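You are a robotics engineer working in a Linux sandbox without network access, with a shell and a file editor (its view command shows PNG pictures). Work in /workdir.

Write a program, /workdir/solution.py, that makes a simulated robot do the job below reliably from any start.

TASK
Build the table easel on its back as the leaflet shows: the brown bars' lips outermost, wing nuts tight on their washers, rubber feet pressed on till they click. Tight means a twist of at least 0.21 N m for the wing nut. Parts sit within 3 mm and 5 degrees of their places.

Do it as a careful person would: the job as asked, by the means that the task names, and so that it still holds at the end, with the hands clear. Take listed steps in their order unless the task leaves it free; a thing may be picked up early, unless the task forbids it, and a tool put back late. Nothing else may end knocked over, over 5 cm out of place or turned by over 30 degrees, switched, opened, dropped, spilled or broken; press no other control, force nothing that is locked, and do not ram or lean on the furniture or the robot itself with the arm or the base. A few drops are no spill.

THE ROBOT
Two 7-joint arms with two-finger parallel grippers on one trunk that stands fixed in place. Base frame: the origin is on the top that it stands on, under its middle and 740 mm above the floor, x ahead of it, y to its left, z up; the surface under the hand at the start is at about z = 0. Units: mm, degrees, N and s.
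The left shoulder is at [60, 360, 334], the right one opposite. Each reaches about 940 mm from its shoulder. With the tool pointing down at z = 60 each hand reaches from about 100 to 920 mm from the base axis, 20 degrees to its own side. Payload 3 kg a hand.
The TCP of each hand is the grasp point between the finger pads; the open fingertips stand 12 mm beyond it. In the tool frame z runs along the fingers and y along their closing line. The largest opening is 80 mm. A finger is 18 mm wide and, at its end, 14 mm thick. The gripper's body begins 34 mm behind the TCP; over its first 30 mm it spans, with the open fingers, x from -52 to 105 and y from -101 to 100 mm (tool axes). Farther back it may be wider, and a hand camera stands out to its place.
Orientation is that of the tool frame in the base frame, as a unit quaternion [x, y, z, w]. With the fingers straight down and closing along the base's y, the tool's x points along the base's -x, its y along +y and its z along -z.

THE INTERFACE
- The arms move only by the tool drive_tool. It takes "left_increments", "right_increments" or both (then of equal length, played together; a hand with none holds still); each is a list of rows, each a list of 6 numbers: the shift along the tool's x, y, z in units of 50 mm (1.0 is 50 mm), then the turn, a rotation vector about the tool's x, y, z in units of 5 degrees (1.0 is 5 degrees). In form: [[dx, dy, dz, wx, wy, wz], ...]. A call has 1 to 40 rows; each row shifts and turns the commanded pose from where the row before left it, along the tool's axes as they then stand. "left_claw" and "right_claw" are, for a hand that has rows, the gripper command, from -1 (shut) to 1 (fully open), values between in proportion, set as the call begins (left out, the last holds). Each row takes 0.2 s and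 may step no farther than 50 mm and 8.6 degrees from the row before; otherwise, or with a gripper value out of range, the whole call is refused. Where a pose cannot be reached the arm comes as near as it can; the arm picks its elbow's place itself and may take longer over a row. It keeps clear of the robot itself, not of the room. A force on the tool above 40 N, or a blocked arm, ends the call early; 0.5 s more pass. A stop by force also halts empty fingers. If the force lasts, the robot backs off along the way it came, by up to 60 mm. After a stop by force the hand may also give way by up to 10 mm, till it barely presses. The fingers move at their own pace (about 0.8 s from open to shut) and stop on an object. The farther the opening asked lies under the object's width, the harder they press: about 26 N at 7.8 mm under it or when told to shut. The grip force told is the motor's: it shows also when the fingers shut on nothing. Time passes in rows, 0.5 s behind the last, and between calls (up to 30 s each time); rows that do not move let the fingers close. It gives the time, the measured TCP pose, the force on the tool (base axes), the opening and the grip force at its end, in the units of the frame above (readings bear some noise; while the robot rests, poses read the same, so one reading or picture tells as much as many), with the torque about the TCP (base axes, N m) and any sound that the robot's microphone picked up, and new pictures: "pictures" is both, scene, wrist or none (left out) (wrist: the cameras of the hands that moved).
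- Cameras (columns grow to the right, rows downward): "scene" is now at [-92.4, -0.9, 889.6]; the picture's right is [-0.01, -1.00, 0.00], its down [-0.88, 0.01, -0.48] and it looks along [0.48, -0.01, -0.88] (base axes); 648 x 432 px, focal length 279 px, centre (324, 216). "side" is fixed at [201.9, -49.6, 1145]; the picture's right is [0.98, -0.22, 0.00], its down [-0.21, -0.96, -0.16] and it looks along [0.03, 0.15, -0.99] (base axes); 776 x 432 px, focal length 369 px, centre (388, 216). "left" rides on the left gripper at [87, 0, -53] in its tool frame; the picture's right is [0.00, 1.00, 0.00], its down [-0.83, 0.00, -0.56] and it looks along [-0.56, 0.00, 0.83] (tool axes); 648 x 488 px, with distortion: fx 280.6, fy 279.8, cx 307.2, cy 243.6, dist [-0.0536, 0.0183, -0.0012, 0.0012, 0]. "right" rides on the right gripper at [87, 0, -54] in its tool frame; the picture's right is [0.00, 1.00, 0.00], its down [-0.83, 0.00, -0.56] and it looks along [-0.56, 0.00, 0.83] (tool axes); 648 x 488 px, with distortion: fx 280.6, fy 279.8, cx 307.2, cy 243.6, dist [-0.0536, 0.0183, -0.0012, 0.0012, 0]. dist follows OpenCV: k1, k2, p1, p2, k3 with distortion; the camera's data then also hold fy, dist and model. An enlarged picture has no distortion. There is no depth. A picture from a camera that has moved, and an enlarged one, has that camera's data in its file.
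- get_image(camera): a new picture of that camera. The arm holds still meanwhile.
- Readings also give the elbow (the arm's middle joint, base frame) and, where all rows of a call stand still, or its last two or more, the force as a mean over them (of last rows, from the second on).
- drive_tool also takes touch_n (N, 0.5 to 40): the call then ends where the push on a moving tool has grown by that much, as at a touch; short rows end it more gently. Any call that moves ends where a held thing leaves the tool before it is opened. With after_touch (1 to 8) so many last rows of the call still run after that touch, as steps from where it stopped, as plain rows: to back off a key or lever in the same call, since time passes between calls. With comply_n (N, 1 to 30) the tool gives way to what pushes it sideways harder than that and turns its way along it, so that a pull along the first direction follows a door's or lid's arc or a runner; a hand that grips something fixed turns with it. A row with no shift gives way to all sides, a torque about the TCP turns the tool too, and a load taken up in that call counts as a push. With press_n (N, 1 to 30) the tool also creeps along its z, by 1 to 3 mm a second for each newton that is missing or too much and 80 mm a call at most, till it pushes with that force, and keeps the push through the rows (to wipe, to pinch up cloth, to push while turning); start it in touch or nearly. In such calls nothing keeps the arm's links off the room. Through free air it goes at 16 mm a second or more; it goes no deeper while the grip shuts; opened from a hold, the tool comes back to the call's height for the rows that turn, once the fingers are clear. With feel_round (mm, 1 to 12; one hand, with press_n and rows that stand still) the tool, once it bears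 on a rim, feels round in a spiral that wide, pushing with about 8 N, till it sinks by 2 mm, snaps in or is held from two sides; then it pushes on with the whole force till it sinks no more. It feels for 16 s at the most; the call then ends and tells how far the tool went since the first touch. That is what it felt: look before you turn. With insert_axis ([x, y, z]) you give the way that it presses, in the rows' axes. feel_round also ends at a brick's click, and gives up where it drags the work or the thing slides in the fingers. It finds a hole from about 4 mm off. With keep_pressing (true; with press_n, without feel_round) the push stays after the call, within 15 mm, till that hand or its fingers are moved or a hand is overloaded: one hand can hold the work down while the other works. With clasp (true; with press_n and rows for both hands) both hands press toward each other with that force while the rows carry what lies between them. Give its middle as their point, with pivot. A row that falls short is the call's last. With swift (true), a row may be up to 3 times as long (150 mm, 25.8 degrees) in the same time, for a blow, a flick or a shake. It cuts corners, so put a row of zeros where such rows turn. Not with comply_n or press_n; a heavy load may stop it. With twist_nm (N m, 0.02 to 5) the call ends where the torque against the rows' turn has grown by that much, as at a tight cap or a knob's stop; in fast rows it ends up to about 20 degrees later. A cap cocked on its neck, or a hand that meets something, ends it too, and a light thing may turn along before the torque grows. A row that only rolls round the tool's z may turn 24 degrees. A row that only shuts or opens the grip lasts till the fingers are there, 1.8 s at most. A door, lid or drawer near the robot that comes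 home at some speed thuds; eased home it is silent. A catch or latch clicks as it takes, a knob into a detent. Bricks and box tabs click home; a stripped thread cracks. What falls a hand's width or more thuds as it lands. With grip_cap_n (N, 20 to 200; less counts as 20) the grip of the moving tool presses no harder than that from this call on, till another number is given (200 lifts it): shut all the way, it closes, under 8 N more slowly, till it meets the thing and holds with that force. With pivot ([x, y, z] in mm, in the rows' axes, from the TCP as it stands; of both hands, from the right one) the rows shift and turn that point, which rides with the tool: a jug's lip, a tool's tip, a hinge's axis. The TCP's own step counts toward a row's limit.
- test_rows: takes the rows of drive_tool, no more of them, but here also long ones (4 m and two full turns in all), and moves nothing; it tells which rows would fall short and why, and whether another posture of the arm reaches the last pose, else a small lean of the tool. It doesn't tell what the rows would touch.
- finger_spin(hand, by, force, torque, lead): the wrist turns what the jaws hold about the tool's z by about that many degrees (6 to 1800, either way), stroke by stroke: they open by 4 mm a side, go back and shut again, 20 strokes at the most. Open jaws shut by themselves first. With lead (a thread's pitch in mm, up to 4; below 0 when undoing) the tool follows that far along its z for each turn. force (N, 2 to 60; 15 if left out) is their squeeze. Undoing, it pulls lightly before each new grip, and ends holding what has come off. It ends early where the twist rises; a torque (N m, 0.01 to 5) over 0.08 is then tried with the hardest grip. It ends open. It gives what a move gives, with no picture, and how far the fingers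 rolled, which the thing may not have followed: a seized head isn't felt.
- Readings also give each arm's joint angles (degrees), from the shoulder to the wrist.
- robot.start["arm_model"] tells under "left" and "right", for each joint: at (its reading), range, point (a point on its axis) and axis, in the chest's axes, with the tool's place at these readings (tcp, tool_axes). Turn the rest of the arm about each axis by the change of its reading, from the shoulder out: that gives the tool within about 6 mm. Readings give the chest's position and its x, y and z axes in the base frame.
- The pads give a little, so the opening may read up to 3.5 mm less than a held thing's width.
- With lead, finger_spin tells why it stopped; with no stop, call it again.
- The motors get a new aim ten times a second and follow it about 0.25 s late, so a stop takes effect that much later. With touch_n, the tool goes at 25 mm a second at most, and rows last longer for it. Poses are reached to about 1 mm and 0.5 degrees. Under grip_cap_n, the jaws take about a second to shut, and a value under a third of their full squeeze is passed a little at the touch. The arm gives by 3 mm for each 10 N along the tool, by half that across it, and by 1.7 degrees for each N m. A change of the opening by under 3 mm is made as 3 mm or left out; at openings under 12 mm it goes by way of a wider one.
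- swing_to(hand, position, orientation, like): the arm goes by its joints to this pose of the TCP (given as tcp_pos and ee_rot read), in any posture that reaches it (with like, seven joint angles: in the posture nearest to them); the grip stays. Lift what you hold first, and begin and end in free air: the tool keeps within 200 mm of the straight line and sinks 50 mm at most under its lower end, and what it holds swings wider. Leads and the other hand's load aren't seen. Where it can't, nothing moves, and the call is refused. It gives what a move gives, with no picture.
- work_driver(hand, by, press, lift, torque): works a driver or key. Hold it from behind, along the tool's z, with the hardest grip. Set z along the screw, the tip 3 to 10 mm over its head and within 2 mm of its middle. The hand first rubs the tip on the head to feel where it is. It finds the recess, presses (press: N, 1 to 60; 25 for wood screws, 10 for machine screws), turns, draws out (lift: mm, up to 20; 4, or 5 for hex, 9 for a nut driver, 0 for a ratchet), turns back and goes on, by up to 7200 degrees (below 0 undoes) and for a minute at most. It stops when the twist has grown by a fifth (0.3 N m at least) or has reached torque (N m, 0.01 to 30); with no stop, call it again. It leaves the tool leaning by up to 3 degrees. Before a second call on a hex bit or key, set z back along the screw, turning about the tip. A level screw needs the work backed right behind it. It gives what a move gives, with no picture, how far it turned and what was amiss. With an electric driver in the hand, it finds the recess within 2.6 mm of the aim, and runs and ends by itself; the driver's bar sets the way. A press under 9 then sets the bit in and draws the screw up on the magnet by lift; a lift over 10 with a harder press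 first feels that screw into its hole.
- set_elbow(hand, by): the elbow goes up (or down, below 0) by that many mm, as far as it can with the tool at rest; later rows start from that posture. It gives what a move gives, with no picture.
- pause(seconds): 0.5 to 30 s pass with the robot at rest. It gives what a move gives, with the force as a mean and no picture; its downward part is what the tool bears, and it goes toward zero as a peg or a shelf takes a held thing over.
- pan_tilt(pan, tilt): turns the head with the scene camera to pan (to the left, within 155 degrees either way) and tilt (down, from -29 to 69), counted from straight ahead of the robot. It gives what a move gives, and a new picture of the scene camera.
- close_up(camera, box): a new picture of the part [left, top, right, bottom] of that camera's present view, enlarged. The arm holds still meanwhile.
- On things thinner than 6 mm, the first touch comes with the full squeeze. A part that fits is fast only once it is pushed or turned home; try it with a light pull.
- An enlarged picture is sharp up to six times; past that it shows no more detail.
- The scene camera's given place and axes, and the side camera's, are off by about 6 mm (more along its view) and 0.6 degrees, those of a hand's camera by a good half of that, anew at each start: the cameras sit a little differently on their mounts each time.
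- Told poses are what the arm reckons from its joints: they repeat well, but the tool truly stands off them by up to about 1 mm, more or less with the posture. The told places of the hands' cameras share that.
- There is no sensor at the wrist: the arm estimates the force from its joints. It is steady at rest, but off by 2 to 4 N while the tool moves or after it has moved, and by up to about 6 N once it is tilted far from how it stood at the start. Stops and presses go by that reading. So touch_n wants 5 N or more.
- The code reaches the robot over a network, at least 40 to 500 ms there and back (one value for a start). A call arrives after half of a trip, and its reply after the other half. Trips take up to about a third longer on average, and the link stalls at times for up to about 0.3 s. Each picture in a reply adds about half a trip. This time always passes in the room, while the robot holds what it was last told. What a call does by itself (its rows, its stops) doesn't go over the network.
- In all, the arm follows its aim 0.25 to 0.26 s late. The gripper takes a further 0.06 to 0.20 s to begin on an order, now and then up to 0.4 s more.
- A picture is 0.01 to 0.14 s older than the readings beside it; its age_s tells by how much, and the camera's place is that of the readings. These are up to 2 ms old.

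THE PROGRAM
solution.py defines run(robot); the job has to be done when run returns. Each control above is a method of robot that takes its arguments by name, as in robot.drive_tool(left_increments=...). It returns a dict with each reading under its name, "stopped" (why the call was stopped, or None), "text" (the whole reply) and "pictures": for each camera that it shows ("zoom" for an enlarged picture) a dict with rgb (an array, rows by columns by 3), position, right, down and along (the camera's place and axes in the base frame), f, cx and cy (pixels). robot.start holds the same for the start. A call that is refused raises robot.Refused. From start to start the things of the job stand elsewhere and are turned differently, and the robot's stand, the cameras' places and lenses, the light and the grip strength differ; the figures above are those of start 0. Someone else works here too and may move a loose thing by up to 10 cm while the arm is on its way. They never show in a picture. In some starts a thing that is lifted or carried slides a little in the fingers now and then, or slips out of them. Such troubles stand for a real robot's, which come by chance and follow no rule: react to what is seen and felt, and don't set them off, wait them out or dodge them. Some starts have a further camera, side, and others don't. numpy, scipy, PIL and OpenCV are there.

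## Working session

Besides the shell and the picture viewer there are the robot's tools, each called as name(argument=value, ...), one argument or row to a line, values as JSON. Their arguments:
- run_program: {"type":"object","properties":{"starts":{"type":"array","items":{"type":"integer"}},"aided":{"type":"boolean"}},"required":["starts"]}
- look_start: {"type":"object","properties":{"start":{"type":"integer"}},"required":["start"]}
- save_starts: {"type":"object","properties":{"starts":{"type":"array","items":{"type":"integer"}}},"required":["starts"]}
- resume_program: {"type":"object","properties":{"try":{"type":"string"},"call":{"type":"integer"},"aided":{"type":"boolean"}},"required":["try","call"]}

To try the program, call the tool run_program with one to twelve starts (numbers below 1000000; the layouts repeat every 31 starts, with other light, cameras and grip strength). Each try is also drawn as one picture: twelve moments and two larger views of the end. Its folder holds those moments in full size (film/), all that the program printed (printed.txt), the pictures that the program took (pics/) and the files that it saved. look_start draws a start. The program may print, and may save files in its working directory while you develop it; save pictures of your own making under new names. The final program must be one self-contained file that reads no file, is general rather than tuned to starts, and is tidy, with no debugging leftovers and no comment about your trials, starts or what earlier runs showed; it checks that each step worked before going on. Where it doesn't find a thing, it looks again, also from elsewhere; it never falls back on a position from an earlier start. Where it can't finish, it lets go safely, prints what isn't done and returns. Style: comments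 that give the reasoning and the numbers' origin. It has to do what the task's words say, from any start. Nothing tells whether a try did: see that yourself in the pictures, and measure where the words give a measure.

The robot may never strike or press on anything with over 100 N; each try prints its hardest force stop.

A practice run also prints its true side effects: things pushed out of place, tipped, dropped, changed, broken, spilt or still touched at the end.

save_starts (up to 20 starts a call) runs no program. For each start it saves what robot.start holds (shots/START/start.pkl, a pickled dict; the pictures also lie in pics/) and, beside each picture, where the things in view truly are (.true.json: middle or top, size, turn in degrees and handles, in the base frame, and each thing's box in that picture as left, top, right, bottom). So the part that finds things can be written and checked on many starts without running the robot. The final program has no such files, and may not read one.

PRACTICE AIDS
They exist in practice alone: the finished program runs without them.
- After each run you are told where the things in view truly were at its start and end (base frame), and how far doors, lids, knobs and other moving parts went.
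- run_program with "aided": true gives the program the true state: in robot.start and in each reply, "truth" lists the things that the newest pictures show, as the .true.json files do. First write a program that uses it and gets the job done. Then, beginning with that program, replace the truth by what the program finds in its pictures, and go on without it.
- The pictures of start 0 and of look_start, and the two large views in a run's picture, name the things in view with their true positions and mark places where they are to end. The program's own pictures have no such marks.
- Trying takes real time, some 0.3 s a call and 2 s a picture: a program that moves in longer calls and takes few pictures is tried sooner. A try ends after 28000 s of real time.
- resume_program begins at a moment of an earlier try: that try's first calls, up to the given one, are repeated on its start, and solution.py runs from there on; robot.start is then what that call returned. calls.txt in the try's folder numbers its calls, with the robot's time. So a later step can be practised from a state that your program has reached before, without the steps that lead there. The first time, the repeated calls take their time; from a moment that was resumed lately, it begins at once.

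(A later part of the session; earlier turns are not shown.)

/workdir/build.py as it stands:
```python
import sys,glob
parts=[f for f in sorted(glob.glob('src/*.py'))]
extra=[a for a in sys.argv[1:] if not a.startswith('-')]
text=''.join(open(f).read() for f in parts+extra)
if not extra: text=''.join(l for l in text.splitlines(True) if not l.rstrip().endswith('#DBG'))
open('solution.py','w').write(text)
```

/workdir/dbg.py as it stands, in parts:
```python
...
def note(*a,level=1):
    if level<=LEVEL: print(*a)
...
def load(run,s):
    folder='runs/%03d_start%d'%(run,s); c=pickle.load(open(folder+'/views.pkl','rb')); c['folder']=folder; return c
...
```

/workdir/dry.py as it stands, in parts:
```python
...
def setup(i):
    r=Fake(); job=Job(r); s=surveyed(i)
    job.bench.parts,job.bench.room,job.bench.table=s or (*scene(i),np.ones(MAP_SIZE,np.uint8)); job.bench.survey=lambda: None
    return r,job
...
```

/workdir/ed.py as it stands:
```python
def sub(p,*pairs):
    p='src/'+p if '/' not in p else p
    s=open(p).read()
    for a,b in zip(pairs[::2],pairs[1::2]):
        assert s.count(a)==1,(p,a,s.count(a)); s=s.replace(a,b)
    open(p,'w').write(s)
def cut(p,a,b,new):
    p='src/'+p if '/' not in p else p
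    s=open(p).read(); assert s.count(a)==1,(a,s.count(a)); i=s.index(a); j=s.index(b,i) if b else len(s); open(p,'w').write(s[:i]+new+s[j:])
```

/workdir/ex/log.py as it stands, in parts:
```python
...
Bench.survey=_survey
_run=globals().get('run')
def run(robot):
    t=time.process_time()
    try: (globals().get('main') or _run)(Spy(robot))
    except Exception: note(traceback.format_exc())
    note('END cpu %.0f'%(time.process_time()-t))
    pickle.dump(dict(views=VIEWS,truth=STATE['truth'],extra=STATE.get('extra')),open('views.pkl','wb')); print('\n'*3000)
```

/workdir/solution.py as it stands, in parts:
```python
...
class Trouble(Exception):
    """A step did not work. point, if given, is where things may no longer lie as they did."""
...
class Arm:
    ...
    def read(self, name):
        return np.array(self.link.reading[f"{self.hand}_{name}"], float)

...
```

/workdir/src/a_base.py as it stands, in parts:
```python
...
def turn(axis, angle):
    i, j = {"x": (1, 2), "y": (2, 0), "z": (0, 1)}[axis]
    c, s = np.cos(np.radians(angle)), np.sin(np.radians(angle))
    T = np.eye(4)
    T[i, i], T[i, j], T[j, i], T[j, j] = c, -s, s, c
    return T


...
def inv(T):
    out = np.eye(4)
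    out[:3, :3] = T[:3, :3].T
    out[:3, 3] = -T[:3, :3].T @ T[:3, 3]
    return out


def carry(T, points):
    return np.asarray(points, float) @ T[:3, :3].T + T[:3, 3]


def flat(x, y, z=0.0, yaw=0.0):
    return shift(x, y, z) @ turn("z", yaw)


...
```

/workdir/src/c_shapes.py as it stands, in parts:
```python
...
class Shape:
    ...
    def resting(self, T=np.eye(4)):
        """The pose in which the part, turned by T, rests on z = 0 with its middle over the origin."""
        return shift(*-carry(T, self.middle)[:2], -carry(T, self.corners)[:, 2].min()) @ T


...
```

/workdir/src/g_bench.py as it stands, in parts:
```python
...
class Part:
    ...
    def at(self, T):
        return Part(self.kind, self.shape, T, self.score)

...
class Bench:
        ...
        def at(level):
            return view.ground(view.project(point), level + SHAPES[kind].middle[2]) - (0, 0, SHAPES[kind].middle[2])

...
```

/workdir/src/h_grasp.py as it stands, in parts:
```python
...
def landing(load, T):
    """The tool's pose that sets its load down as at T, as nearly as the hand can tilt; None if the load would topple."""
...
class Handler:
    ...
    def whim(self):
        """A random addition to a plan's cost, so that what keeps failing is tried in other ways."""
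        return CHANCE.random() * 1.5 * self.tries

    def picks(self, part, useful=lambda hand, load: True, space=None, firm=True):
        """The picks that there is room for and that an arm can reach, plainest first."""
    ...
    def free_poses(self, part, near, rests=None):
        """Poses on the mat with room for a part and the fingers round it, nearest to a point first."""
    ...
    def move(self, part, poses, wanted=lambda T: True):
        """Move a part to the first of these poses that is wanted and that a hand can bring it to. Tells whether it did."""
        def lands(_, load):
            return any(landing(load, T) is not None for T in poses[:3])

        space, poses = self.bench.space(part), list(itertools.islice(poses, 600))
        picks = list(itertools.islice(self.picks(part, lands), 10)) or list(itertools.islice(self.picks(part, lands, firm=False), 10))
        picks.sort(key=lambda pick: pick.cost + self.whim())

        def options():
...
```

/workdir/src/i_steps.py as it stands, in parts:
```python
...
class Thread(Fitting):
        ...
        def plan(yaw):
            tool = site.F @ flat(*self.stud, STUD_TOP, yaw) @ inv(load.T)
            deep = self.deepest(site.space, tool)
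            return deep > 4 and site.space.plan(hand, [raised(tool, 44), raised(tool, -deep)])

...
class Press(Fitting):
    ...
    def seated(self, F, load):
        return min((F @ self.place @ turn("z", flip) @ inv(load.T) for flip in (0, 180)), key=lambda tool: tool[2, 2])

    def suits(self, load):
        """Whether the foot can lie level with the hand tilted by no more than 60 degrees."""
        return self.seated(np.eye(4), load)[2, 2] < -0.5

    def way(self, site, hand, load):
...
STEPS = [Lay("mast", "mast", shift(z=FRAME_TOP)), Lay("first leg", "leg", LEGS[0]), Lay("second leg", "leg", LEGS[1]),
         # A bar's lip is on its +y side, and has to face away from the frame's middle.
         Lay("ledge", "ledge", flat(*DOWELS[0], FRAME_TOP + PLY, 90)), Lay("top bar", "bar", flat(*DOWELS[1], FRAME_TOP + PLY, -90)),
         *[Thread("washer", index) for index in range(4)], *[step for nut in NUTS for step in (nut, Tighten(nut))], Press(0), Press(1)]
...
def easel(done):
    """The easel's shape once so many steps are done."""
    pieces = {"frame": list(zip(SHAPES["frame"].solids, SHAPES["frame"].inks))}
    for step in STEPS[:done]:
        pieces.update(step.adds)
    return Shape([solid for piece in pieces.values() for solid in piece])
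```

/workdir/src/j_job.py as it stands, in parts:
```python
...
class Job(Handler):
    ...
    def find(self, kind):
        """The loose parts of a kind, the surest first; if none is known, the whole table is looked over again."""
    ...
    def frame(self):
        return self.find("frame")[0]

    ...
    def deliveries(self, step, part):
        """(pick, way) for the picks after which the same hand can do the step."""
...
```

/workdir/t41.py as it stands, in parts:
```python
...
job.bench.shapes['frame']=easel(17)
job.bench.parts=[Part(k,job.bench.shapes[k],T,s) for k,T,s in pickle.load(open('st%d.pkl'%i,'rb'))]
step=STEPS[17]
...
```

View /workdir/pics/a.png

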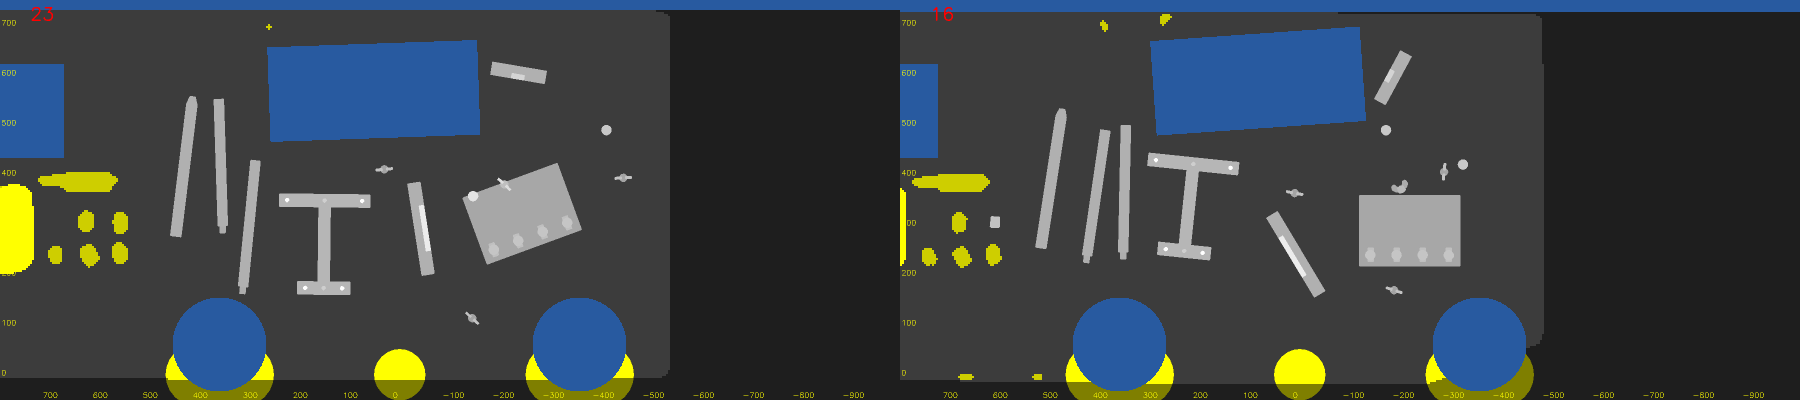

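```bash
cd /workdir; cat > t42.py <<'E'
from dry import *
import dbg,pickle
i=int(sys.argv[1])
r,job=setup(i)
job.done=17
job.bench.shapes['frame']=easel(17)
job.bench.parts=[Part(k,job.bench.shapes[k],T,s) for k,T,s in pickle.load(open('st%d.pkl'%i,'rb'))]
step=STEPS[17]
if i==23: job.frame.T=flat(300,160,0,-90)
tl=lambda load: round(np.degrees(np.arcsin(inv(load.T)[2,0])))
for part in job.find('foot'):
    print(part.middle,sorted({(p.plan.hand,tl(part.at(p.grasp.held)),round(p.cost,1)) for p in job.picks(part) if abs(tl(part.at(p.grasp.held)))>30}))
    goal = carry(job.frame.T, step.place[:3, 3]); near = (goal + part.middle) / 2 + (80, 0, 0)
    P=list(itertools.islice(job.free_poses(part,near),600))
    print(len(P),near)
    for T in P[::24]:
        print(T[:3,3].round(),[(p.plan.hand,tl(part.at(p.grasp.held)),round(p.cost,1)) for p,w in itertools.islice(job.deliveries(step,part.at(T)),3)], [(p.plan.hand,tl(part.at(p.grasp.held)),round(p.cost,1)) for p,w in itertools.islice(job.deliveries(step,part.at(T@inv(part.shape.resting())@part.shape.resting(turn('y',87)))),3)])
    break
E
OMP_NUM_THREADS=1 timeout 500 python t42.py 23 | grep -v NOYAW > o1 & OMP_NUM_THREADS=1 timeout 500 python t42.py 16 | grep -v NOYAW > o2; wait; cat o1 o2; grep -h "fetch foot" runs/0{29,3*}*/log.txt | head -20
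```

```text
[ 357.14 -146.7    19.  ] [('left', -36, np.float64(1.2)), ('left', -36, np.float64(1.5)), ('left', -36, np.float64(1.8)), ('left', -36, np.float64(2.2)), ('left', -36, np.float64(2.5)), ('left', -36, np.float64(2.8)), ('left', -36, np.float64(3.8)), ('left', -36, np.float64(4.8)), ('left', 36, np.float64(1.2)), ('left', 36, np.float64(1.3)), ('left', 36, np.float64(1.4)), ('left', 36, np.float64(1.5)), ('left', 36, np.float64(1.6)), ('left', 36, np.float64(1.7)), ('left', 36, np.float64(1.9)), ('left', 36, np.float64(2.1)), ('left', 36, np.float64(2.3)), ('left', 36, np.float64(4.8)), ('right', -36, np.float64(1.0)), ('right', -36, np.float64(1.3)), ('right', -36, np.float64(2.0)), ('right', -36, np.float64(2.6)), ('right', -36, np.float64(4.9)), ('right', -36, np.float64(5.4)), ('right', -36, np.float64(5.6)), ('right', -36, np.float64(6.2)), ('right', 36, np.float64(1.0)), ('right', 36, np.float64(1.3)), ('right', 36, np.float64(1.8)), ('right', 36, np.float64(2.0)), ('right', 36, np.float64(3.8)), ('right', 36, np.float64(4.2)), ('right', 36, np.float64(4.5)), ('right', 36, np.float64(5.4)), ('right', 54, np.float64(1.5)), ('right', 54, np.float64(1.7)), ('right', 54, np.float64(2.2)), ('right', 54, np.float64(2.3)), ('right', 54, np.float64(3.5)), ('right', 54, np.float64(4.0)), ('right', 54, np.float64(4.9)), ('right', 54, np.float64(5.8))]
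600 [451.9   77.27  19.5 ]
[415.  71.   0.] [] []
[415. 111.   0.] [] []
[415.  31.   0.] [] []
[415. 151.   0.] [] []
[375.  31.   0.] [] []
[415.  -9.   0.] [] []
[375.  -9.   0.] [] []
[415. 191.   0.] [] []
[415. -49.   0.] [] []
[375. -49.   0.] [] []
[415. -89.   0.] [] []
[335. -49.   0.] [] [('left', -67, np.float64(0.7))]
[375. -89.   0.] [] []
[335. -89.   0.] [] [('left', -67, np.float64(0.7))]
[ 415. -129.    0.] [] []
[295. -89.   0.] [] [('left', -51, np.float64(0.6)), ('left', -67, np.float64(0.7))]
[455. 311.   0.] [] []
[255. -49.   0.] [] [('left', -51, np.float64(0.7)), ('left', -67, np.float64(0.8))]
[215.  31.   0.] [] []
[ 415. -169.    0.] [] []
[215.  -9.   0.] [] []
[255. -89.   0.] [] [('left', -51, np.float64(0.7)), ('left', -67, np.float64(0.8))]
[335. 311.   0.] [] []
[215. -49.   0.] [] [('left', -51, np.float64(0.7)), ('left', -67, np.float64(0.9))]
[455. 351.   0.] [] []
[ 420.42 -326.38   10.  ] [('left', -36, np.float64(1.4)), ('left', -36, np.float64(1.9)), ('left', -36, np.float64(4.7)), ('left', 36, np.float64(1.2)), ('left', 36, np.float64(1.8)), ('left', 36, np.float64(1.9)), ('left', 36, np.float64(2.0)), ('left', 36, np.float64(2.4)), ('left', 36, np.float64(4.7)), ('right', -36, np.float64(0.9)), ('right', -36, np.float64(1.0)), ('right', -36, np.float64(1.3)), ('right', -36, np.float64(2.0)), ('right', -36, np.float64(2.4)), ('right', -36, np.float64(4.3)), ('right', -36, np.float64(5.4)), ('right', 36, np.float64(0.9)), ('right', 36, np.float64(1.0)), ('right', 36, np.float64(1.2)), ('right', 36, np.float64(1.3)), ('right', 36, np.float64(1.7)), ('right', 36, np.float64(2.0)), ('right', 36, np.float64(3.2)), ('right', 36, np.float64(4.3)), ('right', 36, np.float64(4.5)), ('right', 36, np.float64(5.4)), ('right', 54, np.float64(1.4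)), ('right', 54, np.float64(1.6)), ('right', 54, np.float64(1.7)), ('right', 54, np.float64(2.1)), ('right', 54, np.float64(2.3)), ('right', 54, np.float64(3.1)), ('right', 54, np.float64(3.7)), ('right', 54, np.float64(5.7))]
600 [471.04 -52.57  15.  ]
[415. -49.   0.] [] []
[415. -89.   0.] [] []
[415.  -9.   0.] [] []
[ 455. -129.    0.] [] []
[ 415. -129.    0.] [] []
[375. -49.   0.] [] [('left', -67, np.float64(0.7))]
[415.  31.   0.] [] []
[375. -89.   0.] [] [('left', -67, np.float64(0.7))]
[375.  -9.   0.] [] [('left', -67, np.float64(0.7))]
[375.  31.   0.] [] [('left', -67, np.float64(0.6))]
[ 415. -169.    0.] [] [('left', -67, np.float64(0.7))]
[415.  71.   0.] [] []
[ 455. -209.    0.] [] [('left', -67, np.float64(1.5))]
[ 415. -209.    0.] [] [('left', -51, np.float64(2.4)), ('left', -67, np.float64(1.0))]
[415. 111.   0.] [] []
[ 455. -249.    0.] [] [('left', -67, np.float64(2.9))]
[ 415. -249.    0.] [] [('left', -51, np.float64(4.9)), ('left', -67, np.float64(1.7))]
[415. 151.   0.] [] []
[ 455. -289.    0.] [] []
[ 415. -289.    0.] [] []
[415. 191.   0.] [] []
[ 455. -329.    0.] [] []
[ 415. -329.    0.] [] []
[415. 231.   0.] [] []
[ 455. -369.    0.] [] []
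1147 1879 fetch foot 1 right [188.4  -59.84  10.  ] costs 1.4 6.4 2.3
1197 1966 fetch foot 1 right [370.   -80.     8.57] costs 0.3 0.7 2.6
1253 2046 fetch foot 2 right [  99.95 -180.39   10.  ] costs 1.4 0.3 1.9
1089 1637 fetch foot 1 right [ 530.65 -169.72   10.  ] costs 0.9 1.4 0.5
823 1709 fetch foot 1 right [ 409.44 -409.02   10.  ] costs 1.4 5.2 3.3
896 1829 fetch foot 2 right [ 190.43 -734.73   10.  ] costs 0.9 2.5 1.6
928 1885 fetch foot 2 right [427.24 132.77  10.  ] costs 0.9 0.3 1.6
948 1927 fetch foot 2 right [465.56  76.6   10.  ] costs 0.9 0.6 1.6
1091 2370 fetch foot 1 right [267.76 -72.67  19.  ] costs 0.9 0.3 4.2
1198 2572 fetch foot 2 right [ 413.15 -273.36   10.  ] costs 0.9 0.0 1.6
963 1993 fetch foot 1 right [ 407.3  -326.19   10.  ] costs 1.4 0.1 5.6
1009 2077 fetch foot 1 left [ 195.88 -104.84    8.57] costs 0.5 0.3 1.3
```

```bash
cd /workdir; python - <<'E'
from ed import *
sub('h_grasp.py','''        def lands(_, load):
            return any(landing(load, T) is not None for T in poses[:3])

        space, poses = self.bench.space(part), list(itertools.islice(poses, 600))
        picks = list(itertools.islice(self.picks(part, lands), 10)) or list(itertools.islice(self.picks(part, lands, firm=False), 10))
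        picks.sort(key=lambda pick: pick.cost + self.whim())
''','''        space, poses, picks = self.bench.space(part), list(itertools.islice(poses, 600)), []
        for rest in {tuple(T[2, :3].round(1)): T for T in poses[:3]}.values():      # each way to lie asks for its own picks
            firm, makeshift = (self.picks(part, lambda _, load: landing(load, rest) is not None, firm=firm) for firm in (True, False))
            picks += list(itertools.islice(firm, 10)) or itertools.islice(makeshift, 10)
        picks.sort(key=lambda pick: pick.cost + self.whim() + 9 * (not pick.grasp.firm))
''')
sub('i_steps.py','''        """Whether the foot can lie level with the hand tilted by no more than 60 degrees."""
        return self.seated(np.eye(4), load)[2, 2] < -0.5
''','''        """Whether the foot can lie level with the hand tilted by no more than 60 degrees, or 45 with its camera lowered."""
        tool = self.seated(np.eye(4), load)
        return tool[2, 2] < -0.5 and tool[2, 0] > -0.7
''')
E
python build.py ex/log.py; OMP_NUM_THREADS=1 timeout 500 python dry.py 23 25| grep -v NOYAW > o1 & OMP_NUM_THREADS=1 timeout 500 python dry.py 16 26 | grep -v NOYAW > o2; wait; cat o1 o2
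```

```text
23 done 19 None cpu 81 {'rows': 1940, 'swing': 82} l r [frame r 250,80,0] l r r [frame r 325,0,-59] l l l l [frame r 300,80,-90] l l r r [frame l 275,40,-90] r r [nut r 399,-33,45 makeshift 32/20 slack 0] r r [frame r 300,160,-90] [foot r 400,5,44] l [frame r 250,160,90] r
25 done 19 None cpu 115 {'rows': 2285, 'swing': 66} l [frame r 350,360,-149] r [frame l 275,80,-90] [leg r 401,332,45 makeshift 18/20 slack 0] l r r [frame l 425,400,-120] l l l l [frame r 300,320,-120] l l [frame r 375,320,-149] r l r r [nut r 320,95,0 makeshift 23/0 slack 0] r r [frame r 275,120,-90] [foot r 345,-116,180] l [frame r 375,400,29] r
16 done 19 None cpu 83 {'rows': 2284, 'swing': 62} [frame r 250,160,0] l r l r [bar r 384,-41,0 makeshift 24/54 slack 0] r [frame l 425,400,-120] l l l l l l l l [frame l 275,80,-90] r r [nut r 397,-115,160 makeshift 30/0 slack 0] [nut r 416,-79,45] r r [foot r 421,10,44] l <limit [  88.   24.  -34. -133.  140.  173.  -78.] [  26.   -4.   19. -166.   33.  185.   29.]> [frame r 200,80,119] r
26 done 19 None cpu 25 {'rows': 2079, 'swing': 26} [frame l 275,-160,-120] l l l r [frame l 300,0,-120] r r r r r [frame r 300,40,-149] l l r l r r r r r [frame l 250,0,180] r
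```

```bash
cd /workdir; python - <<'E'
from ed import *
sub('./ex/log.py','''_run=globals().get('run')''','''def _guard(cls,name):
    f=getattr(cls,name)
    def g(self,*a):
        if STATE['t']>2750 and name=='do': raise KeyboardInterrupt
        try: return f(self,*a)
        except Trouble: raise
        except Exception:
            note('CRASH',traceback.format_exc()); STATE['crash']=STATE.get('crash',0)+1
            if STATE['crash']>3: raise KeyboardInterrupt
            raise Trouble('crash')
    setattr(cls,name,g)
_guard(Job,'do'); _guard(Job,'recover')
_run=globals().get('run')''','''    except Exception: note(traceback.format_exc())
    note('END''','''    except BaseException: note(traceback.format_exc())
    note('END''')
E
python build.py ex/log.py; python - <<'E'
import symtable,builtins,ast
src=open('/workdir/solution.py').read()
top=symtable.symtable(src,'s','exec')
G={s.get_name() for s in top.get_symbols() if s.is_assigned() or s.is_imported() or s.is_namespace()}
def walk(t):
    for s in t.get_symbols():
        if s.is_global() and s.is_referenced() and s.get_name() not in G and not hasattr(builtins,s.get_name()): print('undefined',t.get_name(),s.get_name())
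    for c in t.get_children(): walk(c)
walk(top)
tree=ast.parse(src)
defs={n.name for n in ast.walk(tree) if isinstance(n,(ast.FunctionDef,ast.ClassDef))}
attrs={n.attr for n in ast.walk(tree) if isinstance(n,ast.Attribute)}; names={n.id for n in ast.walk(tree) if isinstance(n,ast.Name) and isinstance(n.ctx,ast.Load)}
print('unused',defs-attrs-names, G-names-attrs)
stored={n.attr for n in ast.walk(tree) if isinstance(n,ast.Attribute) and isinstance(n.ctx,ast.Store)}
print('foreign attrs',sorted(attrs-defs-stored))
E
cat dbg.py | head -50
```

```text
unused {'run', '__getattr__'} {'run', '_'}
foreign attrs ['BORDER_REPLICATE', 'F', 'GIVE', 'GRIP', 'GaussianBlur', 'INTER_LINEAR', 'MORPH_ELLIPSE', 'MORPH_OPEN', 'RUN', 'SLIDES', 'TM_CCORR', '_replace', 'add', 'all', 'any', 'append', 'arange', 'arccos', 'arcsin', 'arctan2', 'argmax', 'argmin', 'argsort', 'argwhere', 'array', 'as_matrix', 'as_quat', 'as_rotvec', 'asarray', 'astype', 'atleast_2d', 'bincount', 'blur', 'c_', 'ceil', 'clip', 'close_up', 'concatenate', 'convexHull', 'copy', 'cos', 'cost', 'cross', 'cumsum', 'default_rng', 'degrees', 'dilate', 'divide', 'dstack', 'dump', 'empty', 'equations', 'erode', 'errstate', 'exp', 'eye', 'fillConvexPoly', 'firm', 'flatnonzero', 'float32', 'format_exc', 'from_matrix', 'from_quat', 'from_rotvec', 'fromkeys', 'full', 'gaussian_filter1d', 'get', 'getStructuringElement', 'grasp', 'held', 'holder', 'hypot', 'indices', 'inf', 'int32', 'intersect1d', 'isin', 'islice', 'items', 'join', 'linalg', 'linspace', 'log', 'loose', 'matchTemplate', 'mate', 'max', 'maximum', 'mean', 'median', 'meshgrid', 'min', 'minEnclosingCircle', 'minimum', 'morphologyEx', 'neighbors', 'nonzero', 'normal', 'ones', 'ones_like', 'outer', 'pad', 'part', 'path', 'permutation', 'pi', 'poses', 'process_time', 'product',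 'ptp', 'r_', 'radians', 'random', 'ravel', 'remap', 'remove', 'repeat', 'reshape', 'resize', 'round', 'set_printoptions', 'sign', 'simplices', 'sin', 'slack', 'solve', 'sort', 'split', 'sqrt', 'stack', 'starmap', 'startswith', 'subtract', 'sum', 'svd', 'swapaxes', 'tan', 'test_rows', 'tile', 'tobytes', 'tolist', 'transpose', 'uint8', 'uniform', 'unique', 'unravel_index', 'update', 'values', 'vstack', 'where', 'width', 'x', 'zeros']
import pickle,glob,json,os,time
exec(''.join(open(f).read() for f in sorted(glob.glob('src/*.py'))))
np.set_printoptions(precision=2,suppress=True,linewidth=200)
def overlay(view,items,k=1,reach=1.0):
    im=cv2.resize(view.rgb.astype(np.uint8)[...,::-1].copy(),None,fx=k,fy=k,interpolation=cv2.INTER_CUBIC)
    for shape,T in items:
        P,found,n,sc,w=find_edges(view,shape,T,reach); P=shape.point[P]
        for p,f,ww in zip(view.project(carry(T,P)),found,w):
            cv2.circle(im,tuple(((p+.5)*k*8-4).astype(int)),8,(0,0,255) if ww>.3 else (255,0,255),-1,cv2.LINE_AA,3)
    return im
def grid(ims,cols,out='pics/a.png',w=None):
    if w: ims=[cv2.resize(i,(w,w*3//4),interpolation=cv2.INTER_AREA) for i in ims]
    ims=list(ims)
    while len(ims)%cols: ims.append(ims[0]*0)
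    cv2.imwrite(out,np.vstack([np.hstack(ims[i:i+cols]) for i in range(0,len(ims),cols)]))


LEVEL=1
def note(*a,level=1):
    if level<=LEVEL: print(*a)
def tag(*a,**k): pass
@lru_cache(None)
def pic_index(folder):
    ns=[int(l.split()[0]) for l in open(folder+'/spy.txt') if ' close_up ' in l[:30] and 'REFUSED' not in l]
    return dict(zip(ns,sorted(glob.glob(folder+'/pics/*_zoom.png'),key=lambda f:int(os.path.basename(f).split('_')[0]))))
def pic_of(d,folder):
    return pic_index(folder)[d['n']]
KIND={'frame':'frame','leg':'leg','mast':'mast','ledge':'ledge','bar':'bar','washer':'washer','nut':'nut','foot':'foot','board':'board'}
def true_parts(s):
    import lay
    return [(t['name'].split()[-1],np.array(t['centre']),t['yaw'],t['tilt']) for t in lay.truth(s%31) if t['name'].split()[-1] in KIND]
def view_of(d,folder):
    v=View.__new__(View); v.rgb=cv2.imread(pic_of(d,folder))[...,::-1].astype(np.float32); v.size=np.array(v.rgb.shape[1::-1])
    for k in ('tool','T','opening','mat','f','centre'): setattr(v,k,d[k])
    v.hiders=[carry(v.tool,s) for s in hand_solids(v.opening)]; v.inked=lru_cache(None)(lambda name: v.ink(cv2.GaussianBlur(v.rgb,(0,0),0.8),name)); v.d=d; v.hiders=d.get('hiders',v.hiders); v.known=d.get("known",[]); v.screens=d.get("screens",[]); v.blob=d.get('blob')
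    return v
def load(run,s):
    folder='runs/%03d_start%d'%(run,s); c=pickle.load(open(folder+'/views.pkl','rb')); c['folder']=folder; return c
def old_views(s):
    c=pickle.load(open(f'runs/023_start{s}/cap.pkl','rb')); FX=pickle.load(open('seat023.pkl','rb')); out=[]
    for d in c['survey']:
        T=d['told']; pic=dict(rgb=d['rgb'],f=d['f'][0],cx=d['centre'][0]+.5,cy=d['centre'][1]+.5,right=T[:3,0],down=T[:3,1],along=T[:3,2])
        v=View(pic,d['tool'][:3,3],d['opening'],MOUNT@FX[s,d['hand']],None); v.who=d['hand']; out.append(v)
    for v in out: v.mat=mat_colour([u for u in out if u.who==v.who][-1].rgb)
    return out
```

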